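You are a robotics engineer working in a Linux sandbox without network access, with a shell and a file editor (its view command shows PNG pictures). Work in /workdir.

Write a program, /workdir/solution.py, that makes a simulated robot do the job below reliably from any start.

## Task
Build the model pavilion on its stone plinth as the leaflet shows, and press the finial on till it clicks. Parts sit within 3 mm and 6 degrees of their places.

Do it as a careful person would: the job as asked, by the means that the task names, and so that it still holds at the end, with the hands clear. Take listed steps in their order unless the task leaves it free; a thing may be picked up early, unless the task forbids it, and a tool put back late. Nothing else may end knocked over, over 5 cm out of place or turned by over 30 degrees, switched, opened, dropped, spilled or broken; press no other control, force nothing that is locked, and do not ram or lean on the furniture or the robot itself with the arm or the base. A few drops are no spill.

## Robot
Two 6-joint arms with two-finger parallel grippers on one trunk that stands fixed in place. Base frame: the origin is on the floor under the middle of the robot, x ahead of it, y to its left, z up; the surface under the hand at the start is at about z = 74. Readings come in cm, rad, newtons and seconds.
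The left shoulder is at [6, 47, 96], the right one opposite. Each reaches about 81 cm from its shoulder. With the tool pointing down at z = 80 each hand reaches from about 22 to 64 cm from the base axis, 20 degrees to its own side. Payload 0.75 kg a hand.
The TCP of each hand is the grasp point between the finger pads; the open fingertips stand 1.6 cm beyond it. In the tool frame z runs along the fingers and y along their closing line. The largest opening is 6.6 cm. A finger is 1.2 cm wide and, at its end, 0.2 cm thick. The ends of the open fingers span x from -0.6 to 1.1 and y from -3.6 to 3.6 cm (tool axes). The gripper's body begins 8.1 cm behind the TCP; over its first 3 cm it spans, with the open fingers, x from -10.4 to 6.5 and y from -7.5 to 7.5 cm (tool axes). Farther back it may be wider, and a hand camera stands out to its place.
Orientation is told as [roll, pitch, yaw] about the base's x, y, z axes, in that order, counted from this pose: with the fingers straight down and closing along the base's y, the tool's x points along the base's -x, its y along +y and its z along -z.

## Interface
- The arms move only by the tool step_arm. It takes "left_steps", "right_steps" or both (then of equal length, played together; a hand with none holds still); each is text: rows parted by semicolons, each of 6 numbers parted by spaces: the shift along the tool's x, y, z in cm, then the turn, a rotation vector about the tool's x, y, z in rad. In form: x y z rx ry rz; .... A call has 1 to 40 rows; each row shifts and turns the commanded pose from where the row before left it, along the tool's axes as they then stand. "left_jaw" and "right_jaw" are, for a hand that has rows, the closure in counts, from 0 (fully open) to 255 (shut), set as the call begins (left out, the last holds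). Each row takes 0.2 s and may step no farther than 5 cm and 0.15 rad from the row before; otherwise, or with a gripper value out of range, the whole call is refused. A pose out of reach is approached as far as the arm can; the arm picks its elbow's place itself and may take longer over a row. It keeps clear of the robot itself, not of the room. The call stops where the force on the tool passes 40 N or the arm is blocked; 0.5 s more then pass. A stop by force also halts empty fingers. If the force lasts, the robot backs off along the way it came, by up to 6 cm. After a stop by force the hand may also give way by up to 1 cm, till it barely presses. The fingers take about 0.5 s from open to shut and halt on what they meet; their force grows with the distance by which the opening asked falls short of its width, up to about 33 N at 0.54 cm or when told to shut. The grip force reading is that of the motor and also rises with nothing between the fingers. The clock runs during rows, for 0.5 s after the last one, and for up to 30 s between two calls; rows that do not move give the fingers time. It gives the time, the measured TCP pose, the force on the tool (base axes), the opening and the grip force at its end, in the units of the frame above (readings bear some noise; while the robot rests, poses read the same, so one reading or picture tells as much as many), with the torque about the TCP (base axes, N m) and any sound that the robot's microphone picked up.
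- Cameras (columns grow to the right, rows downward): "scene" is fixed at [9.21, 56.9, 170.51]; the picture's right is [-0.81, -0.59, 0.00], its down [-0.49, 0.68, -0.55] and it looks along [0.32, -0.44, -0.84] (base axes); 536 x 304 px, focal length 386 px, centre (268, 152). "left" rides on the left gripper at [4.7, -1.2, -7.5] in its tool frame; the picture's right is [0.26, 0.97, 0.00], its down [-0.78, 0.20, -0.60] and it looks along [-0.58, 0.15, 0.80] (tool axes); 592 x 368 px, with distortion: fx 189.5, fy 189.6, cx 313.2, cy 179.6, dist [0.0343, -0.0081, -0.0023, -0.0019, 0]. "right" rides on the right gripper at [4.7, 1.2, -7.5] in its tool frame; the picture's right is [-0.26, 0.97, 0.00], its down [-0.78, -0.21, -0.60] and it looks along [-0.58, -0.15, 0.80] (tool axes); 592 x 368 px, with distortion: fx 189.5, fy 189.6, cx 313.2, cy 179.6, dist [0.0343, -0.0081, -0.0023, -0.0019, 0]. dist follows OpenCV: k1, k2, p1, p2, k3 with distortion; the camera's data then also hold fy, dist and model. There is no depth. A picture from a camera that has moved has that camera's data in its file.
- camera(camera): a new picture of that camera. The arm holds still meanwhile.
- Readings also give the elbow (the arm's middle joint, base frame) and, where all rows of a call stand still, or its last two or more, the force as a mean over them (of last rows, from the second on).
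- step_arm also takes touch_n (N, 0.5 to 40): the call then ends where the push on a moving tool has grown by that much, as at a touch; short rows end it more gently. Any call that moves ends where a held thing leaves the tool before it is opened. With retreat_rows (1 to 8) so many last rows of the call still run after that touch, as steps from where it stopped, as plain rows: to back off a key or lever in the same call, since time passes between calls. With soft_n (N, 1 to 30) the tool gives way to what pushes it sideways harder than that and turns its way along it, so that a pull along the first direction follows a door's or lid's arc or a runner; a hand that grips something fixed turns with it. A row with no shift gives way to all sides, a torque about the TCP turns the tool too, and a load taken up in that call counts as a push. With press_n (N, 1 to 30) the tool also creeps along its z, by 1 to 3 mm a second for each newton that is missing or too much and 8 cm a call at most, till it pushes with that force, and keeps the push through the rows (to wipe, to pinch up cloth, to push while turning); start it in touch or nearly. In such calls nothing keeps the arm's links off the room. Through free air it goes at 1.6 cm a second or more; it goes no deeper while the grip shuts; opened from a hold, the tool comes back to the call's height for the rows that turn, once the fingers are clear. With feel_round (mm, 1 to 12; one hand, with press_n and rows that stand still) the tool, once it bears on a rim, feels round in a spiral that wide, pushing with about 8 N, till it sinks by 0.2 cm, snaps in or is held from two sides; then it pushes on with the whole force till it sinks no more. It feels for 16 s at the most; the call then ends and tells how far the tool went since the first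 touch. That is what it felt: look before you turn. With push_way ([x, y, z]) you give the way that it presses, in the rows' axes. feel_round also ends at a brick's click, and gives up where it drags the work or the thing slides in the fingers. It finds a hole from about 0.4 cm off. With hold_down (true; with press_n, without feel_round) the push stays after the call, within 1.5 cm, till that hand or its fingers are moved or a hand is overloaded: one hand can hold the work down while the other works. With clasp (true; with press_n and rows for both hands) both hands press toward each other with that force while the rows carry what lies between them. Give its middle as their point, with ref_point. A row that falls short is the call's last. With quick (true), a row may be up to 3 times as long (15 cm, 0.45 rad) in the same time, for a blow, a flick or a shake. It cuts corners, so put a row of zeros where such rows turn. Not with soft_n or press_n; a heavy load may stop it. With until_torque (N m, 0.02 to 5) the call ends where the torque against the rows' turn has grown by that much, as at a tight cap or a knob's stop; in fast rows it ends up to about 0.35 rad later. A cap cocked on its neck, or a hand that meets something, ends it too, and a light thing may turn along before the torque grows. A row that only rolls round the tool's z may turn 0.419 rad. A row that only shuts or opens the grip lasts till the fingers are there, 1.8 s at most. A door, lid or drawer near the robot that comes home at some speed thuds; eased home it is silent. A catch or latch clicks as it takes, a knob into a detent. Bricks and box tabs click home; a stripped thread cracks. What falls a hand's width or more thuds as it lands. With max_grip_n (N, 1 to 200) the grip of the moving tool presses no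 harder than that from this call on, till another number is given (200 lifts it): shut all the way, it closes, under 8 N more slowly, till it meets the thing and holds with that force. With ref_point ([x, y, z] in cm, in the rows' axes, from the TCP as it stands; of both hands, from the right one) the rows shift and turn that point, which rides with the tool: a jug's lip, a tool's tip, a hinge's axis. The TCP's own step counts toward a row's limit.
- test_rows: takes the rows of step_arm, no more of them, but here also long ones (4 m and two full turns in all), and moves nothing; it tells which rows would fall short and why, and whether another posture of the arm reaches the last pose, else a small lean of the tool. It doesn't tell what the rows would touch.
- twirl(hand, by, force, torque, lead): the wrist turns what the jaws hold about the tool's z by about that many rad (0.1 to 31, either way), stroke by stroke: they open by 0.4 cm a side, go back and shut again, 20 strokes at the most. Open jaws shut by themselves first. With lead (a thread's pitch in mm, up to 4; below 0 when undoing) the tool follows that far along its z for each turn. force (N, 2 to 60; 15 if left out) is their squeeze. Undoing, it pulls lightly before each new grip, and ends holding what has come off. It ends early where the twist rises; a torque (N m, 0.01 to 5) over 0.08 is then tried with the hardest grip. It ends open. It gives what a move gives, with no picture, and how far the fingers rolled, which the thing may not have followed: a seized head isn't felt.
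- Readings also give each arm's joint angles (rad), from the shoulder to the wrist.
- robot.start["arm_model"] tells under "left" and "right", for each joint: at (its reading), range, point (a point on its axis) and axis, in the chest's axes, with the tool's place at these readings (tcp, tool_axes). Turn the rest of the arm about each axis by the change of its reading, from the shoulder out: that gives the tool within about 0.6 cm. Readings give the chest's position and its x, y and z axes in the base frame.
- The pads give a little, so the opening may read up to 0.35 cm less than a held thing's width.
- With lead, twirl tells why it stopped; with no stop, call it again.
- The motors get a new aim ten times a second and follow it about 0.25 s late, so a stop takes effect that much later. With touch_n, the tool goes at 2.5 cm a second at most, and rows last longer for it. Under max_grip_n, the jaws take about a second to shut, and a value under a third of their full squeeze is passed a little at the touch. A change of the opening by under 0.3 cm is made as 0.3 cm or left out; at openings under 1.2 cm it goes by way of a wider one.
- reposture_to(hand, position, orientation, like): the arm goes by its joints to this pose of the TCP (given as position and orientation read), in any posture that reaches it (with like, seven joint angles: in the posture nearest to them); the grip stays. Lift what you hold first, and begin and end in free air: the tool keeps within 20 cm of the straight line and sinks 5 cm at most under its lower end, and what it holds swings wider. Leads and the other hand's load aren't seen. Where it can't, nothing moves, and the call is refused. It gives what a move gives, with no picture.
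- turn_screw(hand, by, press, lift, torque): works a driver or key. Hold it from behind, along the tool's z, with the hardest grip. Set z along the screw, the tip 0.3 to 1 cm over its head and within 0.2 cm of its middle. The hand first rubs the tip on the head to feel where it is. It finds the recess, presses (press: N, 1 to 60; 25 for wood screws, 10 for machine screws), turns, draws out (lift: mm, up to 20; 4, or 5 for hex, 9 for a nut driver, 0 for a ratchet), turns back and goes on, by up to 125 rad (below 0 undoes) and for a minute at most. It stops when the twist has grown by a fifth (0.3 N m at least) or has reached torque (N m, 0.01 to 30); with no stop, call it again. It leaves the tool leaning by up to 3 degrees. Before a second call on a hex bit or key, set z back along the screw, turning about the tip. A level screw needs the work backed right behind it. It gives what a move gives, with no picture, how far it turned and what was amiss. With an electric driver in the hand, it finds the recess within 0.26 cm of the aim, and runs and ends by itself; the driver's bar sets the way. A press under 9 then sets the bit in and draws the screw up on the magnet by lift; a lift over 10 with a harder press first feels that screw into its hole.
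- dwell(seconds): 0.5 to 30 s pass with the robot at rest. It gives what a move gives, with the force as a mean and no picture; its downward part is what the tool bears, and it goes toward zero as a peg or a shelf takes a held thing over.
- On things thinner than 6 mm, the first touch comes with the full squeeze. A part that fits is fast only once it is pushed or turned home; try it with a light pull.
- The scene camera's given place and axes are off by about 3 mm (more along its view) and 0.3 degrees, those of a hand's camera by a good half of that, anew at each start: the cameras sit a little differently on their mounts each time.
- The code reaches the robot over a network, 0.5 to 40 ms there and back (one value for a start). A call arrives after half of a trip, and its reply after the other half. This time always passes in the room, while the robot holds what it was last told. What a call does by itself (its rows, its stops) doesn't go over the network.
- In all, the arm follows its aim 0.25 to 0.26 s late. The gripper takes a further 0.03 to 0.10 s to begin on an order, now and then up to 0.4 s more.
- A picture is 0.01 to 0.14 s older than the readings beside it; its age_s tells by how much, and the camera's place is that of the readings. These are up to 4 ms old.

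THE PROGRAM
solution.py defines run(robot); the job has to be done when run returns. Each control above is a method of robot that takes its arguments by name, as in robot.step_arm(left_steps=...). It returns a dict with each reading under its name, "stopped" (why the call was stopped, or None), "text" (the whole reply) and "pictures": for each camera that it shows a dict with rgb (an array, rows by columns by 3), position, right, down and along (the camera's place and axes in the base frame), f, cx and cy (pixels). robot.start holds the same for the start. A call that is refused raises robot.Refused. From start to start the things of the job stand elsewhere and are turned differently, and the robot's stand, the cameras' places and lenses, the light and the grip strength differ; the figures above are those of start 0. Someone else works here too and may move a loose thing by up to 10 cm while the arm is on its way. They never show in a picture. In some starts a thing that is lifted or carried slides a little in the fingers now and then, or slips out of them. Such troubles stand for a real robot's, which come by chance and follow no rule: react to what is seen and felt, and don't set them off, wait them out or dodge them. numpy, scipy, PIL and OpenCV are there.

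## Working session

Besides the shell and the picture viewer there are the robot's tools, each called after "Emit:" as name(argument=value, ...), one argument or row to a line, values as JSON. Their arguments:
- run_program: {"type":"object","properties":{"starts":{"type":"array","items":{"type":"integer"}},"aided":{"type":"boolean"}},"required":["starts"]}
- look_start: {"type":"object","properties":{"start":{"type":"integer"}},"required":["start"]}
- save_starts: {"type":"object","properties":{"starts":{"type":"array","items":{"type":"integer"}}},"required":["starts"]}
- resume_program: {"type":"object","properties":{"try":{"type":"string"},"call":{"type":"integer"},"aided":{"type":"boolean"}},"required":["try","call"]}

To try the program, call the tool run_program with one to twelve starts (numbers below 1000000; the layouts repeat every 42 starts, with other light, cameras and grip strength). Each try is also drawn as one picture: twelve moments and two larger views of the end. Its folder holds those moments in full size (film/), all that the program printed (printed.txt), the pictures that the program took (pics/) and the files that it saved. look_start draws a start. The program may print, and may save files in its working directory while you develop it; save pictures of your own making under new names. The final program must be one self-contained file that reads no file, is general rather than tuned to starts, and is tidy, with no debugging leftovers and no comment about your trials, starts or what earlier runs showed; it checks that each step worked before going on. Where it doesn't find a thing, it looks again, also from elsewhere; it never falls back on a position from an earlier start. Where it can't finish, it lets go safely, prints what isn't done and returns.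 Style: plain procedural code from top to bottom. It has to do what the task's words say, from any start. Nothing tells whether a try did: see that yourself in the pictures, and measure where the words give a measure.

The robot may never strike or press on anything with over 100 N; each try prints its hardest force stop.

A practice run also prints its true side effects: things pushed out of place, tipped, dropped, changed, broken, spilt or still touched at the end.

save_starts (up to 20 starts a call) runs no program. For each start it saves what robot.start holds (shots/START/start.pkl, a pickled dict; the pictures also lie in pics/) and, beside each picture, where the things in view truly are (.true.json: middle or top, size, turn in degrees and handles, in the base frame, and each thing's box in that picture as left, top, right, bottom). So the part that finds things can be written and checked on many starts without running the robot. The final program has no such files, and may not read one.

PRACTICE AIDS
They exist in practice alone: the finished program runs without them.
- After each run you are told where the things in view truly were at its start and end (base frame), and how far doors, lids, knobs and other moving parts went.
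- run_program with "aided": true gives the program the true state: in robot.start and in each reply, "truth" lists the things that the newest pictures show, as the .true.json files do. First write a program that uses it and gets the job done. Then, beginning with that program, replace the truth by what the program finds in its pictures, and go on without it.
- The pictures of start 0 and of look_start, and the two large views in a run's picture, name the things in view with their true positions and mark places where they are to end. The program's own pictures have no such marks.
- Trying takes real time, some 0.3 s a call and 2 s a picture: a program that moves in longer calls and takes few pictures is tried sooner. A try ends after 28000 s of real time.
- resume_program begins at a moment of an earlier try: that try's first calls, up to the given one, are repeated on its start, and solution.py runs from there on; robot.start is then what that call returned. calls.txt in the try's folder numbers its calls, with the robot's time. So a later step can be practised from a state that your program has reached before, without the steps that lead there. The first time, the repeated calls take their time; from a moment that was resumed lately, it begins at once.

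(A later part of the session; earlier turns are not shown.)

```bash
cd /workdir; cat src/50_motion.py src/70_grasps.py
```

```text
# ---------------------------------------------------------------- moving

LOWEST = np.array([-1.9, -1.5, 0.5, -2.85, 0.3, -2.9])
HIGHEST = np.array([1.9, 1.19, 2.9, 2.85, 2.1, 2.9])
EASY_MARGIN = np.array([0.3, 0.3, 0.7, 1.0, 0.4, 0.5])
DRAWN_IN = np.array([0.0, -0.35, 1.75, 0.0, 1.45, 0.0])
USUAL_LAG = np.array([0.005, 0.012, 0.009, 0.0025, 0.0025, 0.006])
STIFFNESS = np.array([43, 265, 227, 78, 37, 10.4]) * 100  # N cm / rad
SCATTER = np.array([0.001, 0.0017, 0.0025, 0.001, 0.0015, 0.001])


class Slipped(Exception):
    """A part has left the fingers."""


def strain(joints, grace=0.0):
    """How near postures are to the joints' limits; infinite where they are beyond them by more than grace."""
    margin = np.minimum(joints - LOWEST, HIGHEST - joints) / EASY_MARGIN
    return np.where(margin.min(-1) < -grace, np.inf, (np.maximum(1 - margin, 0) ** 2).sum(-1))


def other_arm(world, arm):
    return world['arms'][OTHER[arm['hand']]]


def surroundings(world, arm):
    """All that an arm and what it holds may meet."""
    return [ROOM] + without(world['things'], arm['held']) + arm_things(other_arm(world, arm))


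def hand_room(tools, opening, things, far=5.0):
    centres, radii = hand_balls(opening)
    return np.minimum((gaps(carry(tools, centres), things, far + radii) - radii).min(-1), far)


def arm_room(arm, joints, things, far=5.0):
    """The least gap between things and an arm with its load, for a stack of postures."""
    tools = tool_pose(arm, joints)
    forearm = carry(elbow_pose(arm, joints), np.outer([10, 18, 25], Z))
    room = np.minimum(hand_room(tools, arm['width'], things, far), gaps(forearm, things, far + 4).min(-1) - 4)
    if arm['held']:
        room = np.minimum(room, gaps(carry(tools @ arm['grip'], arm['held']['shape']['probes']), things, far).min(-1))
    return room


def take_readings(world, reply):
    """Notes where the arms and the parts in their hands are, and whether such a part is heard to click."""
    for hand, arm in world['arms'].items():
        pose = shift(reply[hand + '_position'] - SHOULDER[hand])
        pose[:3, :3] = Rotation.from_euler('xyz', reply[hand + '_orientation']).as_matrix() * [-1, 1, -1]
        arm.update(joints=backward(pose), width=reply[hand + '_width'], angles=reply[hand + '_joint angles'],
                   force=length(reply[hand + '_ft_force']))
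        if arm['held']:
            arm['held']['pose'] = tool_pose(arm) @ arm['grip']
            if re.search('heard.*(click|snap)', reply['text']):
                arm['held']['clicked'] = True


def lose(world, part):
    """Notes that a part is not where it was thought to be."""
    world['things'] = without(world['things'], part)
    world['lost'] = without(world['lost'], part) + [part]
    if part.get('site') == 'rack':
        del part['site']
    for arm in world['arms'].values():
        if arm['held'] is part:
            arm['held'] = None
            raise Slipped


def play(world, arm, poses, still=0, opening=None):
    """Sends an arm's command through poses, told relative to its shoulder; tells whether all rows ran."""
    hand, poses = arm['hand'], list(poses) or [arm['command']]
    poses += poses[-1:] * still
    jaw = {} if opening is None else {hand + '_jaw': int(np.clip(255 * (1 - opening / WIDE_OPEN), 0, 255))}
    for first in range(0, len(poses), 40):
        rows, before = [], dict(arm)
        for pose in poses[first:first + 40]:
            step = difference(inverse(arm['command']) @ pose, np.eye(4))
            step /= max(1, length(step[:3]) / 4.9, length(step[3:]) / 0.148)
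            row = np.r_[step[:3].round(2), step[3:].round(3)]
            arm['command'] = arm['command'] @ nudged(np.eye(4), row)
            rows.append(' '.join(f'{value:.3f}' for value in row))
        reply = world['robot'].step_arm(**{hand + '_steps': '; '.join(rows)}, **jaw)
        take_readings(world, reply)
        halted = reply['stopped'] or 'approached as far as' in reply['text']
        if halted:
            arm['command'], arm['sag'] = forward(arm['joints']), usual_sag(arm['joints'])
        for holder in world['arms'].values():
            if holder['held'] and holder['width'] < 0.15:
                lose(world, holder['held'])
        if halted:
            return False
        learn_friction(arm, before)
    return True


def learn_friction(arm, before):
    """Learns from a move how far the command must lead each joint: by sag, and by lag either way to move it."""
    step = difference(arm['command'], before['command'])
    upset = 4 * (length(step[3:]) > 0.004) + 0.5 * length(step[:3]) + 10 * length(step[3:])
    doubt = arm['doubt'] + SCATTER[:, None, None] ** 2 * np.diag([upset, 0.02 * upset])
    lead, moved = backward(arm['command']) - arm['joints'] - arm['sag'], arm['joints'] - before['joints']
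    sure = np.delete(np.not_equal(arm['angles'], before['angles']), 2) & (np.abs(moved) > 0.7 * SCATTER)
    way = np.where(sure, np.sign(moved), np.sign(lead) * (np.abs(lead) > arm['lag']))
    rows = np.c_[np.abs(way), way]
    spread = np.einsum('jab,jb->ja', doubt, rows)
    gain = spread / ((spread * rows).sum(1) + SCATTER ** 2)[:, None]
    surprise = lead + way * (SCATTER * ~sure - arm['lag'])
    arm.update(sag=arm['sag'] + gain[:, 0] * surprise, doubt=doubt - gain[:, :, None] * spread[:, None],
               lag=np.clip(arm['lag'] + gain[:, 1] * surprise, 0.5 * USUAL_LAG, 1.8 * USUAL_LAG))


def friction_of(arm):
    """What has been learnt of an arm's joints, to be put back after moves that would teach it wrongly."""
    return {name: arm[name] for name in ('sag', 'lag', 'doubt')}


def usual_sag(joints):
    """How far the command has to lead the joints to bear the arm's weight."""
    return np.array([0, -0.009 * (np.sin(joints[1] + ELBOW_OFFSET) + np.sin(joints[1] + joints[2])), -0.005, 0, 0, 0])


def anchor(world, arm):
    """Tells the robot the commanded pose outright, since rows only add to it."""
    pose = shift(SHOULDER[arm['hand']]) @ arm['command']
    orientation = Rotation.from_matrix(pose[:3, :3] * [-1, 1, -1]).as_euler('xyz')
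    try:
        take_readings(world, world['robot'].reposture_to(hand=arm['hand'], position=pose[:3, 3].tolist(),
                                                         orientation=orientation.tolist(), like=arm['angles']))
    except world['robot'].Refused:
        pass


def path_through(postures, ease=True):
    """Postures along straight lines between these, spaced so that each makes one row."""
    fine = np.vstack([np.linspace(a, b, 30) for a, b in zip(postures, postures[1:])])
    tools = forward(fine)
    turns = Rotation.from_matrix(tools[:, :3, :3])
    effort = np.max([length(np.diff(tools[:, :3, 3], axis=0)) / 4, (turns[1:] * turns[:-1].inv()).magnitude() / 0.135,
                     np.abs(np.diff(fine, axis=0)).max(1) / 0.16], 0)
    done = np.r_[0, np.cumsum(effort + 1e-9)]
    count = int(done[-1]) + 1 + 3 * ease
    paces = np.minimum(np.minimum(np.arange(count), np.arange(count)[::-1]) + 1, 3 if ease else 1)
    marks = done[-1] * np.cumsum(paces) / paces.sum()
    return np.stack([np.interp(marks, done, joint) for joint in fine.T], 1)


def retreats(arm, joints):
    """Postures ever farther out of the way: first higher up, then drawn in."""
    raised = joints_for(arm, shift(np.outer([4, 9, 15], Z)) @ tool_pose(arm, joints))
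    drawn = joints + np.outer([0.12, 0.25, 0.4, 0.65, 1], (DRAWN_IN - joints) * [0, 1, 1, 0, 0, 0])
    easy = (strain(raised) < strain(joints) + 1) & (np.abs(raised - joints).max(1) < 1)
    return np.vstack([joints, np.where(easy[:, None], raised, drawn[:3]), drawn[3:]])


def route(arm, goal, things):
    """The best way to a posture, as far out of the way as needed, and by how much it lacks room."""
    ends = np.array([arm['joints'], goal])
    end_room, end_places = arm_room(arm, ends, things, 3), tool_pose(arm, ends)[:, :3, 3]
    leaving, arriving, best = retreats(arm, ends[0]), retreats(arm, goal), (None, np.inf)
    for first, last in sorted(itertools.product(range(len(leaving)), repeat=2), key=length):
        postures = [ends[0], leaving[first], arriving[last], goal]
        path = path_through(postures)
        away = length(tool_pose(arm, path)[:, None, :3, 3] - end_places)
        wanted = np.minimum(3, (end_room - 0.3 + 0.15 * away).min(1))
        lack = (wanted - arm_room(arm, path, things, 3)).max()
        if lack < best[1]:
            best = postures, lack
        if lack <= 0:
            break
    return best


def travel(world, arm, goal, opening=None):
    """Moves an arm by its joints to a posture; the other arm makes way if it has to."""
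    other = other_arm(world, arm)
    postures, lack = route(arm, goal, surroundings(world, arm))
    crowded = arm_room(arm, path_through(postures), arm_things(other)).min() < 2
    if (lack > 0 or crowded) and not other['held'] and not other['fixed']:
        arm['fixed'] = True
        park(world, other)
        arm['fixed'] = False
        postures, lack = route(arm, goal, surroundings(world, arm))
    if lack > 2:
        return False
    anchor(world, arm)
    arm['drift'] = np.eye(4)
    lag = np.clip((goal - path_through(postures)[-3]) / 0.01, -1, 1) * arm['lag']
    commands = [backward(arm['command'])] + [joints + usual_sag(joints) + lag for joints in postures[1:]]
    friction = friction_of(arm)
    if not play(world, arm, forward(path_through(commands)), 2, opening):
        return False
    arm.update(friction, sag=usual_sag(goal) + 0.7 * (goal - arm['joints']))
    return True


def glide(world, arm, goal, tolerance=0.5, opening=None):
    """Moves a tool along a straight line to a pose, and corrects it unless it is held up; tells whether it got there."""
    friction = friction_of(arm)
    for _ in range(6):
        here = tool_pose(arm)
        step = difference(goal, here)
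        count = int(max(length(step[:3]) / 0.6, length(step[3:]) / 0.05)) + 1
        path = joints_for(arm, np.array([nudged(here, step * (k + 1) / count) for k in range(count)]))
        lead = arm['sag'] + np.clip((path[-1] - arm['joints']) / 0.002, -1, 1) * arm['lag']
        if not play(world, arm, forward(path + lead), 1, opening):
            return False
        miss = length(difference(goal, tool_pose(arm)) * [1, 1, 1, 5, 5, 5])
        if miss < tolerance:
            break
        if arm['force'] > 24 or length((forward(arm['joints'] + arm['sag']) - forward(arm['joints']))[:3, 3]) > 3.5:
            ease_off(world, arm, friction)
            break
    return miss < tolerance + 0.2


def joint_effects(arm, frame):
    """For each joint: the step that a frame riding on the tool makes as it turns."""
    here, *moved = tool_pose(arm, arm['joints'] + 1e-4 * np.eye(7, 6, -1)) @ frame
    return np.array([difference(pose, here) for pose in moved]) / 1e-4


def poise(world, arm, frame, step, weights):
    """Moves a frame by a small step with the wrist alone, and leaves the other joints slack, ready to go down."""
    effects = joint_effects(arm, frame)[3:] @ weights
    turns = np.r_[0, 0, 0, np.linalg.solve(effects @ effects.T + 4 * np.eye(3), effects @ (step @ weights))]
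    ways = np.clip(turns / 0.003, -1, 1) + [0, 0.6, 0.2, 0, 0, 0]
    return play(world, arm, [forward(arm['joints'] + turns + arm['sag'] + ways * arm['lag'])])


def creep(world, arm, frame, step, weights):
    """Moves a frame by a small step, as nearly as a mere shift of the command can.

    A turn of the command scatters far more than a shift. So the shift is chosen whose outcome,
    with each joint's friction and scatter, comes nearest to the step by these weights.
    """
    draws = world['random'].normal(size=(10, 1, 6)) * 1.3 * SCATTER
    best, effects = arm['command'], joint_effects(arm, frame)
    for reach in 0.5, 0.2, 0.07:
        commands = shift(world['random'].uniform(-reach, reach, (600, 3))) @ best
        leads = backward(commands) - arm['joints'] - arm['sag'] + np.r_[draws, -draws]
        misses = ((leads - np.clip(leads, -arm['lag'], arm['lag'])) @ effects - step) @ weights
        best = commands[(length(misses.mean(0)) ** 2 + 0.2 * misses[..., :2].var(0).sum(1)).argmin()]
    return play(world, arm, [best])


def ease_off(world, arm, friction, rows=1):
    """Takes the load off an arm that may have touched something, and puts back what was known of its friction."""
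    arm.update(friction)
    slack = arm['joints'] + arm['sag']
    play(world, arm, forward(np.linspace(backward(arm['command']), slack, rows + 1)[1:]))


def shove(world, arm, frame, shifts, forces):
    """Moves a frame riding on the tool through these shifts from where it is, bearing on with these forces."""
    friction, effects = friction_of(arm), joint_effects(arm, frame)
    turns = shifts @ inverse(effects)[:3]
    leads = turns + np.clip(turns / 0.002, -1, 1) * arm['lag'] + forces @ effects[:, :3].T / STIFFNESS
    play(world, arm, forward(arm['joints'] + arm['sag'] + leads), 1)
    ease_off(world, arm, friction)


def bear_on(world, arm, frame, way, distance):
    """Forces a frame riding on the tool one way, ever harder, till it has gone that far, strays or a held part clicks."""
    friction, start = friction_of(arm), tool_pose(arm) @ frame
    force, gone, trim = 4, 0.0, np.zeros(6)
    while force < 38 and gone < distance and 'clicked' not in (arm['held'] or ()):
        astray, effects = difference(shift(gone * way) @ start, tool_pose(arm) @ frame), joint_effects(arm, frame)
        turns = astray @ inverse(effects)
        trim += 0.5 * turns
        lead = friction['sag'] + turns + trim + force * effects[:, :3] @ way / STIFFNESS
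        if length(astray[:3]) > 0.8 or not play(world, arm, [forward(arm['joints'] + lead)], 1):
            break
        before, gone = gone, (tool_pose(arm) @ frame - start)[:3, 3] @ way
        note('  press', force, gone, astray * [10, 10, 10, 1000, 1000, 1000])
        force += 3 * (gone - before < 0.25)
    ease_off(world, arm, friction, 5)


def park(world, arm):
    if np.abs(arm['joints'] - DRAWN_IN).max() > 0.1:
        travel(world, arm, DRAWN_IN)


def view_from(world, arm, joints):
    """What is known of a hand camera's view before its picture is taken."""
    view = dict(arm['lens'], pose=tool_pose(arm, joints) @ camera_mount(arm['hand'], arm['errors']))
    return dict(view, hand=arm['hand'], joints=joints, blind=silhouette(view, arm_things(arm, joints)[:2]),
                blockers=arm_things(other_arm(world, arm)))


def look(world, arm):
    picture = world['robot'].camera(camera=arm['hand'])['pictures'][arm['hand']]
    return view_from(world, arm, arm['joints']) | colours_in(picture)


def vantages(world, arm, target, near, far, things):
    """Postures, clear of things, from which a hand's camera sees target at a distance between near and far."""
    draw = world['random'].uniform([-2, 0, -2.2, -0.5, -0.6, near], [2, 1.6, 2.2, 0.5, -0.35, far], (1200, 6))
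    heading, tilt, twist, across, down, distance = draw.T
    toward = target - SHOULDER[arm['hand']]
    tools = spin(Z, np.arctan2(toward[1], toward[0]) + heading) @ spin(Y, np.pi - tilt) @ spin(Z, twist)
    rays = unit(np.c_[across, down, np.ones(len(draw))]) * distance[:, None]
    tools[:, :3, 3] = target - carry(tools @ CAMERA_MOUNT[arm['hand']], rays[:, None])[:, 0]
    joints = joints_for(arm, tools[(tools @ CAMERA_MOUNT[arm['hand']])[:, 2, 3] - target[2] > 0.35 * distance])
    joints = joints[strain(joints) < 1.2]
    return joints[arm_room(arm, joints, things, 3) > 2.5]


# ---------------------------------------------------------------- choosing grasps

PAD = np.array([0.33, 0, 0.9])
PAD_GIVE = 0.09
FINGERTIP = shift([0.36, 0, 1.6])
BACKED_OFF = shift(-6 * Z)
PINCHES = {  # the width between the fingers, how many turns about z leave the part as it was, and where to pinch
    'table': (3.8, 24, shift([3.45 * Z])),
    'railing': (0.6, 2, np.r_[shift([[x, 0, 3.6] for x in (-3.3, 0, 3.3)]),
                              [shift([x, -0.55 * side, 2.1]) @ spin(X, side * QUARTER)
                               for x in (-2.5, 2.5) for side in (1, -1)]]),
    'column': (1.6, 24, shift(np.outer([2, 5.5, 7.5, 9.3], Z))),
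    'beam': (1.6, 2, np.array([roll @ shift([x, 0, 1]) for roll in LOOK_ALIKES['beam'] for x in (-7, -3.7, 0, 3.7, 7)])),
    'large roof': (5.1, 4, shift([4.95 * Z])),
    'lantern': (4.2, 4, shift([3 * Z])),
    'small roof': (2.35, 4, spin(Z, np.radians(np.arange(0, 90, 15))) @ shift(4.15 * Z)),
    'finial': (1.33, 24, shift([2.55 * Z, 0.85 * Z])),
}
HANDOVER_COST, STOP_COST, GRACE_COST = 1.5, 2.0, 8.0
GRACE = 0.1


def symmetries(kind):
    count = PINCHES[kind][1]
    return spin(Z, np.arange(count) * 2 * np.pi / count)


def width_in(kind, grasps):
    """How wide a part is between the fingers in these grasps."""
    if kind == 'finial':
        return np.where(carry(grasps, PAD[None])[..., 0, 2] < 1.7, 2.29, PINCHES[kind][0])
    return np.where(np.abs(grasps[..., 2, 1]) > 0.7, SHAPES[kind]['points'][:, 2].max(), PINCHES[kind][0])


def opening_for(kind, grasps):
    return np.minimum(width_in(kind, grasps) + 1.6, WIDE_OPEN)


@functools.cache
def grasps_of(kind):
    """Tool poses, in a part's frame, in which only the finger pads meet the part."""
    most = 150 if kind in ('table', 'lantern', 'finial') else 105
    tilts = spin(Y, np.pi - np.radians(np.arange(-most, most + 1, 15 if kind in ('beam', 'column') else 7.5)))
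    grasps = (PINCHES[kind][2][:, None] @ tilts @ shift(-PAD)).reshape(-1, 4, 4)
    return grasps[hand_room(grasps, width_in(kind, grasps) + 0.3, [make_thing(kind, UPRIGHT)]) > 0.1]


@functools.cache
def pokes():
    """Tool poses in which the shut fingertips, coming along x, are the first to touch a face at the origin."""
    turns = random_turns(8000, np.random.default_rng(0))
    turns = turns[turns[:, 0, 2] > 0.45]
    return turns @ shift(-np.clip(turns[:, 0, :3] / 0.3, -1, 1) * [0.5, 0.2, 0]) @ inverse(FINGERTIP)


def tool_costs(arm, tools, openings, things, grace=0.0):
    """How awkward it is to bring a tool to these poses and back; infinite where an arm cannot.

    With grace, the margins that are kept in planning may be used up.
    """
    costs = strain(joints_for(arm, tools), grace)
    room = np.where(np.isfinite(costs), 1.0, -1.0)
    openings = np.broadcast_to(openings, room.shape)
    for stage in tools, tools @ BACKED_OFF, tools @ shift(-3 * Z), shift(3 * Z) @ tools:
        able = room > -3 * grace
        joints, empty = joints_for(arm, stage[able]), dict(arm, width=openings[able], held=None)
        room[able] = np.minimum(room[able], np.where(strain(joints, grace) < np.inf, arm_room(empty, joints, things, 1), -1))
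    costs = costs + 0.4 * (1 - room) + 2 * np.maximum(-room, 0) + 0.3 * np.maximum(tools[..., 2, 0], 0)
    return np.where(room > -3 * grace, costs, np.inf)


def hold_costs(arm, kind, poses, grasps, things, grace=0.0):
    """How awkward it is to take or leave a part in these poses with these grasps."""
    return tool_costs(arm, poses @ grasps, opening_for(kind, grasps), things, grace)


def pick_costs(world, arm, part, grasps):
    """The cost of taking a part from where it lies with each of these grasps; it is high where only grace allows it."""
    things = [ROOM] + without(world['things'], part)
    strict, lenient = (hold_costs(arm, part['kind'], part['pose'], grasps, things, grace) for grace in (0, GRACE))
    return np.minimum(strict, lenient + GRACE_COST)


def wobble(grasps):
    """How readily a part turns in these grasps when it is pushed from below."""
    pads = carry(grasps, PAD[None])[..., 0, :]
    return (length(pads[..., :2]) / 3.2) ** 2 + 0.05 * pads[..., 2]


def place_costs(arm, kind, goal, grasps, things, grace=0.0):
    """The cost of putting a part at its goal, for each of its symmetries and each grasp.

    It is less where the part stays clear of the hand's camera, and its foot within that camera's picture.
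    """
    cameras = grasps @ CAMERA_MOUNT[arm['hand']]
    camera_gap = gaps(cameras[:, :3, 3], [make_thing(kind, UPRIGHT)])
    foot_row = project(dict(arm['lens'], pose=np.eye(4)), inverse(cameras)[:, :3, 3])[0][:, 1]
    return (3 * hold_costs(arm, kind, goal @ symmetries(kind)[:, None], grasps, things, grace)
            + wobble(grasps) + 0.2 * (6 - camera_gap) + 1.3 * ramp(-foot_row, -30, 60))


def meeting_costs(kind, grasp):
    """For each symmetry and grasp of a part: how near a second hand comes to the one that holds it."""
    own, radii = hand_balls(opening_for(kind, grasp))
    theirs = carry(symmetries(kind)[:, None] @ grasps_of(kind), hand_balls(opening_for(kind, grasps_of(kind)))[0])
    room = np.array([(cdist(each.reshape(-1, 3), carry(grasp, own)) - radii).min(1) for each in theirs])
    room = (room.reshape(theirs.shape[:-1]) - radii).min(-1)
    cost = HANDOVER_COST * (1 if kind in ('railing', 'column', 'beam') else 3)
    return np.where(room > 0.6, cost + 0.5 * ramp(-room, -2.5, -0.6), np.inf)


@functools.cache
def handover_costs(kind):
    return np.array([meeting_costs(kind, grasp).min(0) for grasp in grasps_of(kind)])


def stops_for(world, kind, turns, things):
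    """Poses on free parts of the table in which a part, resting in these ways, can be put down."""
    spots = np.array([[x, y, TABLE_Z + 1] for x in range(22, 62, 2) for y in range(-50, 51, 2)], float)
    stops = []
    for rest in rests(kind, turns):
        reach = length(carry(rest, SHAPES[kind]['points'])[:, :2]).max()
        room = np.minimum(gaps(spots, without(things, ROOM), 25), gaps(spots + 8 * Z, [ROOM], 25) + reach / 2) - reach
        room = np.minimum(room, spots[:, 0] - world['front'] - reach / 2 - 3)
        cramped = 100 * (room < 1) + 3 * np.maximum(5 - room, 0)
        chosen = [spots[(length(spots[:, :2] - wish) + cramped).argmin()] for wish in ([33, 0], [46, 28], [46, -28])]
        count = PINCHES[kind][1] if abs(rest[2, 2]) > 0.9 else 1
        yaws = spin(Z, np.arange(0, 2 * np.pi / count - 0.01, np.pi / 6))
        stops += [shift(spot * [1, 1, 0]) @ yaw @ rest for spot in chosen for yaw in yaws]
    return np.array(stops)


def slanting_pick(world, parts, onward):
    """A grasp at an angle, in which the closing fingers turn a part that no hand reaches squarely."""
    best = {'cost': np.inf}
    for part, arm, slant in itertools.product(parts, world['arms'].values(), (-1, -0.75, -0.5, -0.25, 0.25, 0.5, 0.75, 1)):
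        kind = part['kind']
        grasps = (symmetries(kind)[:, None] @ grasps_of(kind)).reshape(-1, 4, 4)
        level = np.abs((part['pose'] @ grasps)[:, 2, 1]) < 0.15
        grasps, rest = grasps[level], np.tile(np.minimum(onward[arm['hand']], 12), PINCHES[kind][1])[level]
        pads = carry(part['pose'] @ grasps, PAD[None])[:, 0]
        poses = shift(pads) @ spin(Z, slant) @ shift(-pads) @ part['pose']
        jostling = gaps(carry(poses, part['shape']['probes']), without(world['things'], part), 1) < 0.5
        costs = (2 * tool_costs(arm, poses @ grasps, WIDE_OPEN, [ROOM] + world['things']) + 2 * slant ** 2
                 + 0.2 * wobble(grasps) + rest + 10 * jostling.mean(1))
        if costs.min(initial=np.inf) < best['cost']:
            k = costs.argmin()
            best = {'cost': costs[k], 'part': part, 'arm': arm, 'grasp': inverse(part['pose']) @ poses[k] @ grasps[k],
                    'squared': grasps[k]}
    return best


def plan_for(world, parts, goal, whim):
    """The cheapest way to get one of these parts to its goal; whim is a random cost that varies the choice.

    'onward' tells for each hand and grasp what the rest of the way costs, and 'stops' with 'stop costs'
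    the same for poses on the table. Handovers and stops are only weighed where they may pay.
    """
    parts = [part for part in parts if part['kind'] == 'beam' and part['pose'][2, 2] * goal[2, 2] > 0.5] or parts
    kind, arms = parts[0]['kind'], world['arms']
    grasps = grasps_of(kind)
    variants = symmetries(kind)[:, None] @ grasps
    things = [ROOM] + without(world['things'], *parts[:len(parts) == 1])
    onward = {hand: place_costs(arms[hand], kind, goal, grasps, things).min(0) for hand in HANDS}
    picks = [(part, hand, pick_costs(world, arms[hand], part, variants) + world['random'].uniform(0, whim, variants.shape[:2]))
             for part in parts for hand in HANDS]
    plan = {'onward': onward, 'stops': np.zeros((0, 4, 4)), 'stop costs': np.zeros(0)}
    for bound in HANDOVER_COST + min(costs.min() for costs in onward.values()) + 0.3, 2 * STOP_COST, GRACE_COST:
        part, hand, costs = min(((part, hand, costs + onward[hand]) for part, hand, costs in picks),
                                key=lambda pick: pick[2].min())
        plan.update(part=part, arm=arms[hand], grasp=variants.reshape(-1, 4, 4)[costs.argmin()], cost=costs.min())
        if plan['cost'] < bound:
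            return plan
        if bound == 2 * STOP_COST:
            turns = [shift(-goal[:3, 3]) @ goal]
            turns += [turn for turn in RESTING[kind][1:] if turn[2, 2] > part['pose'][2, 2] - 0.4]
            plan['stops'] = stops_for(world, kind, turns, things)
            holds = {hand: np.array([hold_costs(arms[hand], kind, stop, variants, things).min(0) for stop in plan['stops']])
                     for hand in HANDS}
        for hand in HANDS * 2:
            if len(plan['stops']):
                plan['stop costs'] = (STOP_COST * (3 if kind in ('railing', 'column') else 1)
                                      + np.min([holds[each] + onward[each] for each in HANDS], (0, 2)))
                onward[hand] = np.minimum(onward[hand], (holds[hand] + plan['stop costs'][:, None]).min(0))
            onward[hand] = np.minimum(onward[hand], (handover_costs(kind) + onward[OTHER[hand]]).min(1))
    slanting = slanting_pick(world, parts, onward)
    return plan | slanting if slanting['cost'] < plan['cost'] and np.isfinite(plan['stop costs']).any() else plan
```

```bash
cd /workdir; cat src/75_handling.py
```

```text
# ---------------------------------------------------------------- measuring from close by

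IN_HAND = np.diag([0.4, 0.15, 0.4, 0.035, 0.1, 0.035])
BY_KNOB = np.diag([0.4, 0.15, 0.4, 0.13, 0.13, 0.13])
LYING = np.diag([0.5, 0.5, 0.04, 0.015, 0.015, 0.075])
SEATED = np.diag([0.05, 0.05, 0.02, 0.006, 0.006, 0.01])
LET_GO = np.diag([0.27, 0.27, 0.2, 0.045, 0.045, 0.06])
SWAYING = np.diag([0.15, 0.15, 0.02, 0, 0, 0.015])
NEAR_SPANS = (14, 10, 7, 4, 3, 2, 2)


def on_site(world, site):
    """The plinth or the rack, and then the parts that sit on it."""
    return sorted((thing for thing in world['things'] if thing.get('site') == site), key=lambda thing: thing['place'][2, 3])


def site_groups(world, site):
    """Takes all parts of a site to sit as they were last seen to, and tells in what groups they may be off."""
    base, *parts = on_site(world, site)
    for part in parts:
        part['pose'] = base['pose'] @ part.get('seen', part['place'])
    aloft = [part for part in parts if part['place'][2, 3] > 10]
    return [([base] + parts, 0.25 * ON_TABLE)] + [(aloft, SWAYING)] * bool(aloft) + [([part], SEATED) for part in parts]


def in_hand(arm):
    """A held part as a group: it may slide and turn between the pads."""
    tool, part = tool_pose(arm), arm['held']
    slack = np.kron(np.eye(2), tool[:3, :3]) @ (BY_KNOB if part['kind'] == 'finial' else IN_HAND)
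    return [part], slack_at(slack, part['pose'][:3, 3] - carry(tool, PAD[None])[0])


def measure(world, arms, groups, view_slack):
    """Fits things to new views, and the arms' poses with them.

    The first group is sought both far from and near to where it is expected, and what still agrees badly
    from random starts. Tells how well that group agrees with all views, and the others with each view.
    """
    for arm in arms:
        arm['drift'] = np.eye(4)
        if arm['held']:
            arm['held']['pose'] = tool_pose(arm) @ arm['grip']
    views, scene = [look(world, arm) for arm in arms], world['things']
    part, *others = members_of(groups)
    movers, sought = views + [part] + others, np.r_[0, -len(views):0]
    first = [mover['pose'] for mover in movers]
    start, trials = np.zeros((len(groups) + len(views), 6)), []
    for count in range(14):
        steps, _ = fit(views, groups, scene, NEAR_SPANS[3 * (count % 2):], view_slack, start.ravel())
        good, total = np.transpose([tally([view], others, scene) for view in views])
        shares = np.r_[agreement(views, part, scene), (good + 5) / (total + 5)]
        merit = shares.sum() - 0.08 * length(steps[sought]).sum() - 0.05 * (count > 1)
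        note('   trial', count, shares, length(steps[sought]), merit) if count > 1 else 0
        trials.append((merit, shares, steps, [mover['pose'] for mover in movers]))
        _, shares, steps, poses = max(trials, key=lambda trial: trial[0])
        done = count == 13 or (count > 0 and shares.min() > 0.7 - 0.035 * count)
        for mover, pose in zip(movers, poses if done else first):
            mover['pose'] = pose
        if done:
            break
        start, doubted = steps.copy(), sought[shares < 0.65] if count else [0]
        start[doubted] = world['random'].normal(0, 0.5 * np.sqrt(count), (len(doubted), 6))
    for arm, view, pose in zip(arms, views, first):
        arm['drift'] = view['pose'] @ inverse(pose)
        if arm['held']:
            arm['grip'] = inverse(tool_pose(arm)) @ arm['held']['pose']
    return shares


def still_there(world, arm, groups):
    """Measures the first thing of these groups; where it does not show it is lost, unless a search has just confirmed it."""
    thing = members_of(groups)[0]
    expected, confirmed = thing['pose'], thing.pop('confirmed', False)
    if measure(world, [arm], groups, 2 * VIEW_SLACK)[0] >= 0.35:
        return True
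    thing['pose'], arm['drift'] = expected, np.eye(4)
    if not confirmed:
        lose(world, thing)
    return confirmed


def grip_unchanged(world, arm):
    """Measures how a part lies in the hand; tells whether that is much as it was thought to."""
    before = arm['grip']
    if measure(world, [arm], [in_hand(arm)], 0 * VIEW_SLACK)[0] < 0.5:
        arm['grip'], arm['held']['pose'] = before, tool_pose(arm) @ before
    note('  grip', difference(arm['grip'], before) * [10, 10, 10, 1000, 1000, 1000])
    return length(difference(inverse(arm['grip']), inverse(before)) * [1, 1, 1, 4, 4, 4]) < 1


# ---------------------------------------------------------------- handling

def come_up(world, arm, tool, opening=None):
    """Brings a tool that is backed off from a pose up to it, ever more exactly; tells whether it got there."""
    return (glide(world, arm, tool @ shift(-4 * Z), 0.6, opening) and glide(world, arm, tool @ shift(-2 * Z), 0.3)
            and glide(world, arm, tool, 0.17))


def close_on(world, arm, part, grasp, opening):
    """Comes up to a part and grips it; backs off if the fingers are blocked or do not find it as wide as it should be."""
    width = width_in(part['kind'], grasp)
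    if come_up(world, arm, part['pose'] @ grasp, opening):
        play(world, arm, [], 5, 0)
        if abs(arm['width'] + PAD_GIVE - width) < (0.11 if part['kind'] == 'beam' else 0.38):
            arm.update(held=part, grip=inverse(tool_pose(arm)) @ part['pose'], tried=np.zeros(3))
            arm['grip'][1, 3] = inverse(grasp)[1, 3]
            return True
    let_go(world, arm, opening)
    return False


def back_off(world, arm, tool):
    glide(world, arm, shift(0.2 * Z) @ tool @ shift(-2 * Z), 1)
    glide(world, arm, shift(0.3 * Z) @ tool @ BACKED_OFF, 1)


def let_go(world, arm, opening):
    """Opens the fingers this wide, or wider where there is room, and backs off."""
    tool, spare = tool_pose(arm), np.array([0, 0.7, 1.4])
    room = hand_room(tool, np.minimum(opening + spare, WIDE_OPEN), surroundings(world, arm), 0.6)
    arm['held'] = None
    play(world, arm, [], 3, opening + spare[(room + 0.05 * spare).argmax()])
    back_off(world, arm, tool)


def pick_up(world, plan):
    """Looks at a part from close by, grips it and lifts it."""
    arm, part, grasp = plan['arm'], plan['part'], plan['grasp']
    expected = part['pose']
    if not travel(world, arm, joints_for(arm, expected @ grasp @ BACKED_OFF), WIDE_OPEN):
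        return False
    if not still_there(world, arm, [([part], SEATED)] + site_groups(world, 'rack') if 'site' in part else [([part], LYING)]):
        return False
    if length(difference(part['pose'] @ grasp, expected @ grasp) * [1, 1, 1, 8, 8, 8]) > 2:
        return False
    if 'squared' in plan:
        part['pose'], grasp = part['pose'] @ grasp @ inverse(plan['squared']), plan['squared']
    if not close_on(world, arm, part, grasp, WIDE_OPEN if 'squared' in plan else opening_for(part['kind'], grasp)):
        if 'site' not in part:
            lose(world, part)
        return False
    part.pop('site', None)
    tool = tool_pose(arm)
    return glide(world, arm, shift(0.6 * Z) @ tool, 1) and glide(world, arm, shift(3 * Z) @ tool, 1)


def hand_over(world, giver, costs):
    """Passes a part to the other hand in the air; costs are those of the grasps that hand may take."""
    taker, part = other_arm(world, giver), giver['held']
    kind, things = part['kind'], [ROOM] + without(world['things'], part)
    order = costs.ravel().argsort()[:12]
    grasps = (symmetries(kind)[:, None] @ grasps_of(kind)).reshape(-1, 4, 4)[order]
    places = world['random'].uniform([world['front'] + 6, -15, 86], [48, 15, 102], (8000, 3))
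    poses = shift(places) @ random_turns(len(places), world['random'])
    ease = hold_costs(giver, kind, poses, inverse(giver['grip']), things)
    ease += 0.03 * (poses[:, 2, 3] - 90) + 0.05 * np.maximum(world['front'] + 14 - poses[:, 0, 3], 0)
    poses, ease = poses[ease.argsort()[:400]], np.sort(ease)[:400]
    totals = (ease[:, None] + hold_costs(taker, kind, poses[:, None], grasps, things) + costs.ravel()[order]
              + ramp(-arm_room(giver, joints_for(giver, poses @ inverse(giver['grip'])), things), -5, -2)[:, None])
    where, which = np.unravel_index(totals.argmin(), totals.shape)
    if np.isinf(totals.min()) or not travel(world, giver, joints_for(giver, poses[where] @ inverse(giver['grip']))):
        return False
    if not (grip_unchanged(world, giver)
            and travel(world, taker, joints_for(taker, part['pose'] @ grasps[which] @ BACKED_OFF), WIDE_OPEN)):
        return False
    if measure(world, [giver, taker], [in_hand(giver)], [0 * VIEW_SLACK, 3 * VIEW_SLACK])[0] < 0.35:
        return False
    if not close_on(world, taker, part, grasps[which], opening_for(kind, grasps[which])):
        return False
    let_go(world, giver, giver['width'] + 1.7)
    return True


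def put_down(world, arm, pose):
    """Sets a held part on the table."""
    part = arm['held']
    if not (travel(world, arm, joints_for(arm, shift(3 * Z) @ pose @ inverse(arm['grip']))) and grip_unchanged(world, arm)):
        return False
    for height in 0.7, -0.1:
        glide(world, arm, shift(height * Z) @ pose @ inverse(arm['grip']), 0.3)
    let_go(world, arm, arm['width'] + 1.7)
    part['pose'] = pose
    return True


def set_aside(world, arm):
    """Lays a held part on a free part of the table, however it can rest there, to be looked at afresh."""
    part = arm['held']
    kind, things = part['kind'], [ROOM] + without(world['things'], part)
    turns = spin(X, QUARTER * np.arange(4)) if kind == 'beam' else RESTING[kind]
    stops = (stops_for(world, kind, turns, things)[:, None] @ symmetries(kind)).reshape(-1, 4, 4)
    for rise in shift(np.outer([0, 0, 0.5, 1, 2, 3, 5, 8], Z)):
        costs = hold_costs(arm, kind, rise @ stops, inverse(arm['grip']), things, GRACE)
        costs += world['random'].uniform(0, 0.5, len(stops))
        if np.isfinite(costs.min()) and put_down(world, arm, rise @ stops[costs.argmin()]):
            lose(world, part)
            break
```

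```bash
cd /workdir; cat src/80_steps.py
```

```text
# ---------------------------------------------------------------- seating a part

def slots(kind, support, places, depth, reach, *leeways, inset=0.0):
    """The places on the plinth that one of the leaflet's steps fills.

    A part goes depth into its support, and its fit reaches out by reach. A leeway tells by how much it may
    miss along x, along y and in turn as it passes the rim. A part with two leeways goes in one end after
    the other, each aimed inset toward the middle.
    """
    return [{'kind': kind, 'support': support, 'place': place, 'depth': depth, 'reach': reach,
             'leeways': np.array(leeways), 'inset': inset} for place in places]


STEPS = [
    slots('table', 'plinth', shift([1.6 * Z]), 0.8, 0, (0.055, 0.055, 9)),
    slots('railing', 'plinth', spin(Z, QUARTER * np.array([0, 1, 3])) @ shift([0, BAY, 1.6]), 0.8, 4.2,
          (0.2, 0.04, 0.03), (0.1, 0.15, 0.06), inset=0.25),
    slots('column', 'plinth', shift(at_height(CORNERS, 1.0)), 1.4, 0, (0.045, 0.045, 9)),
    slots('beam', 'column', shift([[0, y, 11.2] for y in (-BAY, BAY)]), 1.3, BAY, (0.1, 0.1, 0.018)),
    slots('beam', 'beam', shift([[x, 0, 12.6] for x in (-BAY, BAY)]) @ spin(Z, QUARTER) @ OVERTURNED, 0.7, BAY,
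          (0.045, 0.12, 0.015), (0.045, 0.15, 0.04)),
    slots('large roof', 'beam', shift([11.9 * Z]), 0.7, 4.6, (0.07, 0.07, 0.015)),
    slots('lantern', 'large roof', shift([16.3 * Z]), 0.8, 2.1, (0.045, 0.045, 0.02)),
    slots('small roof', 'lantern', shift([19.4 * Z]), 0.7, 1.7, (0.05, 0.05, 0.025)),
    slots('finial', 'small roof', shift([23.9 * Z]), 0.9, 0, (0.06, 0.06, 9)),
]
DIP = 0.6
SUNK = 0.63
HOME = 0.3


def supports_of(world, slot, place):
    return [thing for thing in on_site(world, 'plinth')
            if thing['kind'] == slot['support'] and length(thing['place'][:2, 3] - place[:2, 3]) < 9]


def goal_of(world, slot, point=np.zeros(3)):
    """The pose that a point of a part has in its slot, going by where the tops of its supports have been seen."""
    base, place = world['plinth']['pose'], slot['place'] @ shift(point)
    meant, seen = [], []
    for thing in supports_of(world, slot, place):
        points = thing['shape']['points']
        top = points[points[:, 2] > points[:, 2].max() - 0.01]
        meant += list(carry(base @ thing['place'], top))
        seen += list(carry(thing['pose'], top))
    meant_middle, seen_middle = np.mean(meant, 0), np.mean(seen, 0)
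    turn = np.angle(np.vdot((meant - meant_middle) @ [1, 1j, 0], (seen - seen_middle) @ [1, 1j, 0]))
    return shift(seen_middle) @ spin(Z, turn) @ shift(-meant_middle) @ base @ place


def lean_under(world, slot):
    """How far the supports of a slot have been seen to stand off their places, as far as a loose fit can undo that."""
    offset = np.mean([thing['seen'] - thing['place'] for thing in supports_of(world, slot, slot['place'])], 0)
    return np.clip((world['plinth']['pose'] @ offset)[:2, 3], -0.15, 0.15) * (slot['kind'] != 'finial')


def turned_to(world, slot, part):
    """A slot, in that of its symmetries which is nearest to how a part stands."""
    places = slot['place'] @ symmetries(part['kind'])
    return dict(slot, place=places[((world['plinth']['pose'] @ places)[:, :3, 0] @ part['pose'][:3, 0]).argmax()])


def height_over(world, slot, part):
    """How far the highest side of a part's fit stands over its slot; infinite where it is not over it."""
    goal = goal_of(world, turned_to(world, slot, part))
    miss = difference(part['pose'], goal)
    tilt = abs(goal[:3, 1] @ miss[3:]) if part['kind'] in ('railing', 'beam') else length(miss[3:5])
    note('  height', miss[2] + tilt * slot['reach'], miss * [10, 10, 10, 1000, 1000, 1000]) if length(miss) < 3 else 0
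    over = length(miss[:2]) < 0.6 and miss[2] > -0.7 and length(miss[3:]) < 0.2
    return miss[2] + tilt * slot['reach'] if over else np.inf


def entries(world, arm, slot):
    """The points of a held part that have yet to pass the rim, in turn, each with its goal and leeway."""
    part, depth, reach = arm['held'], slot['depth'], slot['reach']
    if len(slot['leeways']) == 1:
        sunk = height_over(world, slot, part) < SUNK * depth
        return [] if sunk else [(np.zeros(3), goal_of(world, slot), slot['leeways'][0])]
    upright = np.sign(slot['place'][2, 2])
    ends = {side: np.array([side * reach, 0, 2 * depth * (upright < 0)]) for side in (1, -1)}
    goals = {side: goal_of(world, slot, end - side * slot['inset'] * X) for side, end in ends.items()}
    misses = {side: (part['pose'] @ shift(end) - goals[side])[:3, 3] for side, end in ends.items()}
    sunk = [side for side, miss in misses.items() if -1 < miss[2] < SUNK * depth and length(miss[:2]) < 0.6]
    pad, camera = carry(inverse(arm['grip']), np.array([PAD, CAMERA_MOUNT[arm['hand']][:3, 3]]))[:, 0]
    lowest = min(ends, key=lambda side: misses[side][2])
    first = lowest if misses[lowest][2] < depth - 0.15 else np.sign(-pad if abs(pad) > 1.7 else camera + 1.5)
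    skew = np.cross(goals[1][:3, 0], unit((goals[1] - goals[-1])[:3, 3]))[2]
    slant = spin(Z, upright * skew) @ spin(Y, upright * first * DIP / (2 * reach))
    return [(ends[side], goals[side] @ slant, leeway)
            for side, leeway in zip((first, -first), slot['leeways']) if side not in sunk]


def hovering(world, arm, slot, gap):
    """The tool's pose in which the point of its part that goes in next is a gap over the rim."""
    point, goal, _ = entries(world, arm, slot)[0]
    return shift((slot['depth'] + gap) * Z) @ goal @ shift(-point) @ inverse(arm['grip'])


def approach(world, arm, slot):
    """Brings a held part high over its slot, and down to the rim on the side with most room; tells whether it is there."""
    things = without(surroundings(world, arm), *supports_of(world, slot, slot['place']))
    asides = shift(at_height(np.vstack([circle(radius, 8) for radius in (0, 0.8, 1.6)]), 0))
    joints = joints_for(arm, asides[:, None] @ [hovering(world, arm, slot, gap) for gap in (0.8, 2.5, 4, 5.5)])
    levels = np.isfinite(strain(joints, GRACE)).cumprod(1).sum(1)
    best = (arm_room(arm, joints[:, 0], things, 1.5) + 10 * (levels > 1)).argmax()
    return (travel(world, arm, joints[best, max(levels[best] - 1, 1)]) and grip_unchanged(world, arm)
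            and all(glide(world, arm, asides[best] @ hovering(world, arm, slot, gap), 0.3 * gap) for gap in (3, 1)))


def watch(world, worker, tool, group, slot):
    """Brings the other hand's camera to where it best shows a part at its slot, out of the worker's way to a tool pose."""
    watcher, part = other_arm(world, worker), group[0][0]
    groups = [group] + site_groups(world, 'plinth')
    things = surroundings(world, watcher) + arm_things(worker, joints_for(worker, tool))
    things += hand_things(tool @ BACKED_OFF, WIDE_OPEN) + hand_things(shift(3 * Z) @ tool, worker['width'])
    own = view_from(world, worker, worker['joints'])
    postures = np.vstack([vantages(world, watcher, part['pose'][:3, 3], near, 1.4 * near, things)[:12]
                          for near in (11, 15, 21, 29)])[:32]
    rows = []
    for point in np.outer([1, -1], slot['reach'] * X):
        goal = goal_of(world, slot, point)
        supports = [freedom(thing, groups, goal[:3, 3]) for thing in supports_of(world, slot, slot['place'] @ shift(point))]
        rows += list(weighing(goal, slot['leeways'][0], 0.5, 1).T @ (freedom(part, groups, goal[:3, 3]) - np.mean(supports, 0)))
    rows = np.pad(rows, ((0, 0), (0, 12)))

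    def doubt(joints):
        _, information = fit([dict(own), view_from(world, watcher, joints)], groups, world['things'], (0,), 4 * VIEW_SLACK)
        return np.trace(rows @ np.linalg.solve(information + np.eye(len(information)), rows.T))

    return any(travel(world, watcher, joints, WIDE_OPEN) for joints in sorted(postures, key=doubt)[:4])


def sight(world, group, least=0.3):
    """Measures a part and the pavilion with both hands' cameras; tells whether both show, the part by least or more."""
    shares = measure(world, list(world['arms'].values()), [group] + site_groups(world, 'plinth'), 4 * VIEW_SLACK)
    if shares[1:].max() < 0.35 and len(on_site(world, 'plinth')) == 1:
        lose(world, world['plinth'])
    return shares[0] > least and shares[1:].max() >= 0.35


def weighing(goal, leeway, height, tilt):
    """The matrix that weighs the six figures of a miss at goal: the less leeway, the more."""
    weights = [0.05 / leeway[0], 0.05 / leeway[1], height, tilt, tilt, 0.05 / leeway[2]]
    return np.kron(np.eye(2), spin(Z, yaw_of(goal))[:3, :3]) * weights


def lower(world, arm, frame, goal, leeway, rim_height, floor, lean=np.zeros(2)):
    """Lowers a frame riding on the tool in small steps to floor over its goal, and past the rim only while in line.

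    Past the rim, the play in the fit is used to make up for lean. It ends early where the part is held up.
    """
    friction = friction_of(arm)
    miss = difference(goal, tool_pose(arm) @ frame)
    waited = stalled = 0
    for count in range(30):
        over, off = -miss[2] - rim_height, miss @ weighing(goal, leeway, 0, 0)
        if -miss[2] < floor or stalled >= (3 if over < 0.15 else 5):
            break
        if over > 0.15 and not stalled:
            friction = friction_of(arm)
        allowed = 0.05 + 0.003 * waited
        descend = over < -0.15 or length(off) < allowed + 0.1 * max(over - 0.15, 0) + 0.04 * (over < 0.05)
        step = miss * [0.8, 0.8, 0, 0.5, 0.5, 0.8]
        if over < -0.15:
            step = 0.5 * step - np.r_[0.7 * lean, np.clip(-miss[2] - floor + 0.05, 0.15, 0.3), 0, 0, 0]
            creep(world, arm, frame, step, np.eye(6)[:, :3])
        elif over > 0.15 and (count == 0 or abs(off[5]) > allowed or (not descend and waited % 5 == 4)):
            descend = False
            poise(world, arm, frame, step, weighing(goal, leeway, 0.1, 1))
        else:
            step[2] = -0.17 if descend else np.clip(0.25 - over, -0.17, 0.2)
            creep(world, arm, frame, step, weighing(goal, leeway, 1 if descend else 0.3 if over > 0.1 else 0.7, 0))
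        note('  lower', miss @ weighing(goal, [0.005, 0.005, 5e-5], 10, 1000), descend, stalled)
        before, miss = miss, difference(goal, tool_pose(arm) @ frame)
        waited += not descend
        stalled = 0 if miss[2] - before[2] > 0.04 else stalled + (1 if descend else 0.5 * (step[2] < -0.1))
    ease_off(world, arm, friction)


def line_up(world, arm, slot):
    """Brings a held part over its slot: only a little up from a rim that it has just missed, else clear of it."""
    point, goal, _ = entries(world, arm, slot)[0]
    miss = difference(arm['held']['pose'] @ shift(point), goal)
    if miss[2] < slot['depth'] + 0.45:
        if miss[2] > 0 and length(miss[:2]) < 0.5 and length(miss[3:]) < 0.12:
            return glide(world, arm, hovering(world, arm, slot, 0.3), 0.18)
        glide(world, arm, shift((slot['depth'] + 0.8 - miss[2]) * Z) @ tool_pose(arm))
    return glide(world, arm, hovering(world, arm, slot, 0.7), 0.3)


def lay_in(world, arm, slot, point, goal, leeway):
    """Brings down the second end of a held part; a railing is slid against the far end of its slot for that."""
    frame = arm['grip'] @ shift(point)
    if slot['kind'] == 'railing':
        way = -np.sign(point[0]) * goal[:3, 0]
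        slide = max(way @ (goal - tool_pose(arm) @ frame)[:3, 3], 0.15) * way
        shove(world, arm, frame, slide - np.outer([0.05, 0.05, 0.05, 0.3, 0.6, 0.6], Z),
              2.5 * way - np.outer([0, 0, 0, 1, 4, 4], Z))
    else:
        lower(world, arm, frame, goal, leeway, slot['depth'], 0.06)


def insert(world, arm, slot):
    """Works a held part into its slot, end by end and with a look after each move; tells whether it may be let go.

    What stays on the rim is raised and tried again, aimed off by a growing scatter.
    """
    part, misses, lowered, laid = arm['held'], 0, False, 0
    for _ in range(18):
        if 'clicked' in part or not sight(world, in_hand(arm), 0.42 if part['kind'] == 'finial' else 0.3):
            break
        ways = entries(world, arm, slot)
        begun = len(ways) < len(slot['leeways'])
        if not ways or (begun and laid == 2):
            return True
        point, goal, leeway = ways[0]
        miss = difference(goal, part['pose'] @ shift(point))
        note('  insert', len(ways), lowered, point[0], miss @ weighing(goal, [0.005, 0.005, 5e-5], 10, 1000))
        laid = laid + 1 if begun else 0
        if begun:
            lay_in(world, arm, slot, point, goal, leeway)
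        elif lowered or length(miss * [1, 1, 0, 8, 8, 5]) > 0.4:
            misses, lowered = misses + lowered, False
            line_up(world, arm, slot)
        else:
            aside = shift(world['random'].normal(0, min(0.012 * misses, 0.05), 3) * [1, 1, 0])
            floor = slot['depth'] - 0.36 if ways[1:] else 0.06
            lower(world, arm, arm['grip'] @ shift(point), aside @ goal, leeway, slot['depth'], floor, lean_under(world, slot))
            lowered = True
    return 'clicked' in part


def check(world, part, slot):
    """Looks where a part that is free of the hands has come to rest; where it does not show, it counts as lost."""
    part['pose'] = nudged(part['pose'], 0.5 * difference(goal_of(world, slot), part['pose']))
    if not (sight(world, ([part], LET_GO)) or 'clicked' in part):
        lose(world, part)


def astride(world, slot):
    """Where an upper beam is set down first: beside the lower ones' notches, on the side that is easier to push."""
    def push_cost(side):
        return poke_costs(world, shift(slot['depth'] * Z) @ goal_of(world, slot) @ flank(0, side)).min()

    return dict(slot, place=shift(slot['depth'] * Z) @ slot['place'] @ shift(0.55 * min(1, -1, key=push_cost) * Y))


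def seat(world, arm, slot):
    """Puts a held part into its slot; once it is in, lets go and looks how it sits."""
    part, aim = arm['held'], astride(world, slot) if slot['kind'] == slot['support'] else slot
    if not (approach(world, arm, aim) and watch(world, arm, goal_of(world, aim) @ inverse(arm['grip']), in_hand(arm), aim)):
        return
    if not insert(world, arm, aim):
        for rise in slot['depth'] + 0.8, 3.5 * (slot['support'] == 'plinth'):
            glide(world, arm, shift(rise * Z) @ tool_pose(arm))
        return
    if part['kind'] == 'finial':
        bear_on(world, arm, arm['grip'], -Z, 1.2)
    let_go(world, arm, arm['width'] + 1.7)
    part['nudges'] = 0
    check(world, part, aim)


# ---------------------------------------------------------------- pushing with the fingertips

READY = shift(-0.6 * X)
PUSH_HEIGHT = 0.8


def poke_costs(world, touch):
    """For each arm and poke: the cost of making ready to push at this pose, along its x."""
    return np.array([tool_costs(world['arms'][hand], touch @ READY @ pokes(), 0, [ROOM] + world['things']) for hand in HANDS])


def flank(along, side):
    """The pose, in a beam's frame, at which it is pushed from one side."""
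    return shift([along, 0.8 * side, PUSH_HEIGHT]) @ spin(Z, -QUARTER * side)


def touch_for(world, slot, part):
    """The pose, in its own frame, at which a beam or railing on its slot's rim has to be pushed; None if that cannot help."""
    if part['kind'] not in ('railing', 'beam') or part['pose'][2, 2] * slot['place'][2, 2] < 0.95:
        return None
    ends = np.outer([1, -1], slot['reach'] * X) + PUSH_HEIGHT * Z
    misses = np.array([(inverse(goal_of(world, slot, end)) @ part['pose'] @ shift(end))[:3, 3] for end in ends])
    heights = np.abs(misses[:, 2]) / slot['depth']
    high, raised = heights.argmax(), heights > 0.5 * heights.max()
    if np.abs(misses).max() > 2 or (heights.min() > 0.7 and slot['kind'] != slot['support']):
        return None
    if part['kind'] == 'railing' or heights[high] > 1.5:
        side = np.sign(ends[high, 0] if part['kind'] == 'railing' else misses[high, 0])
        return shift([side * part['shape']['points'][:, 0].max(), 0, PUSH_HEIGHT]) @ spin(Z, QUARTER * (1 + side))
    return flank(0.5 * ends[raised, 0].mean(), np.sign(misses[raised, 1].mean()))


def nudge(world, part, slot):
    """Pushes a part that lies on its slot's rim so that it drops in; tells whether there was a way to try."""
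    slot = turned_to(world, slot, part)
    touch = touch_for(world, slot, part)
    part['nudges'] = part.get('nudges', 0) + 1
    if touch is None or part['nudges'] > 6:
        return False
    costs = poke_costs(world, part['pose'] @ touch)
    which, best = np.unravel_index((costs + world['random'].uniform(0, 0.1, costs.shape)).argmin(), costs.shape)
    arm, ready, group = world['arms'][HANDS[which]], touch @ READY @ pokes()[best], ([part], LET_GO)
    if np.isinf(costs.min()) or not travel(world, arm, joints_for(arm, part['pose'] @ ready @ BACKED_OFF), 0):
        return False
    if not (watch(world, arm, part['pose'] @ ready, group, slot) and sight(world, group)):
        lose(world, part)
    elif height_over(world, slot, part) > HOME:
        tool, way = part['pose'] @ ready, (part['pose'] @ touch)[:3, 0]
        if come_up(world, arm, tool):
            distance = way @ (goal_of(world, slot) @ touch @ pokes()[best] - tool_pose(arm))[:3, 3] + 0.35
            note('  nudge', touch[:3, 3], touch[:3, 0], distance)
            shove(world, arm, FINGERTIP, np.outer(np.linspace(0.3, distance, 8), way), np.zeros(3))
        back_off(world, arm, tool)
        check(world, part, slot)
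    return True


def pull_plinth(world, arm, way, distance):
    """Pinches the plinth by the wall beside a railing's slot and pulls; gives the shift that this has made."""
    plinth, opening = world['plinth'], 3.2
    walls = np.array([slot['place'] @ shift([x, 1.75, 0.8]) for slot in STEPS[1] for x in (-2.6, 0, 2.6)])
    frames = np.array([shift(PAD) @ spin(Y, tilt) @ spin(Z, turn)
                       for tilt in np.radians(np.arange(130, 231, 5)) for turn in (0, np.pi)])
    costs = tool_costs(arm, plinth['pose'] @ walls[:, None] @ inverse(frames), opening, [ROOM] + without(world['things'], plinth))
    costs += 0.15 * np.abs(np.cross(walls[:, :3, 3] @ plinth['pose'][:3, :3].T, way)[:, 2:])
    where, how = np.unravel_index(costs.argmin(), costs.shape)
    grasp, groups = walls[where] @ inverse(frames[how]), [([plinth], ON_TABLE)]
    note('  wall', costs.min(), where, 130 + 5 * (how // 2) - 180)
    if not (np.isfinite(costs.min()) and travel(world, arm, joints_for(arm, plinth['pose'] @ grasp @ BACKED_OFF), WIDE_OPEN)
            and still_there(world, arm, groups)):
        return np.zeros(3)
    before = plinth['pose']
    if come_up(world, arm, shift(1.3 * Z) @ before @ grasp, opening):
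        lower(world, arm, frames[how], before @ walls[where], (0.5, 0.08, 0.1), 0.8, 0.2)
        play(world, arm, [], 5, 0)
        if abs(arm['width'] + PAD_GIVE - 2.35) < 0.3:
            held = inverse(tool_pose(arm)) @ before
            bear_on(world, arm, frames[how], way, distance)
            plinth['pose'] = shift((tool_pose(arm) @ held - before)[:3, 3] * [1, 1, 0]) @ before
        play(world, arm, [], 3, 2.8)
    back_off(world, arm, tool_pose(arm))
    still_there(world, arm, groups)
    return (plinth['pose'] - before)[:3, 3]
```

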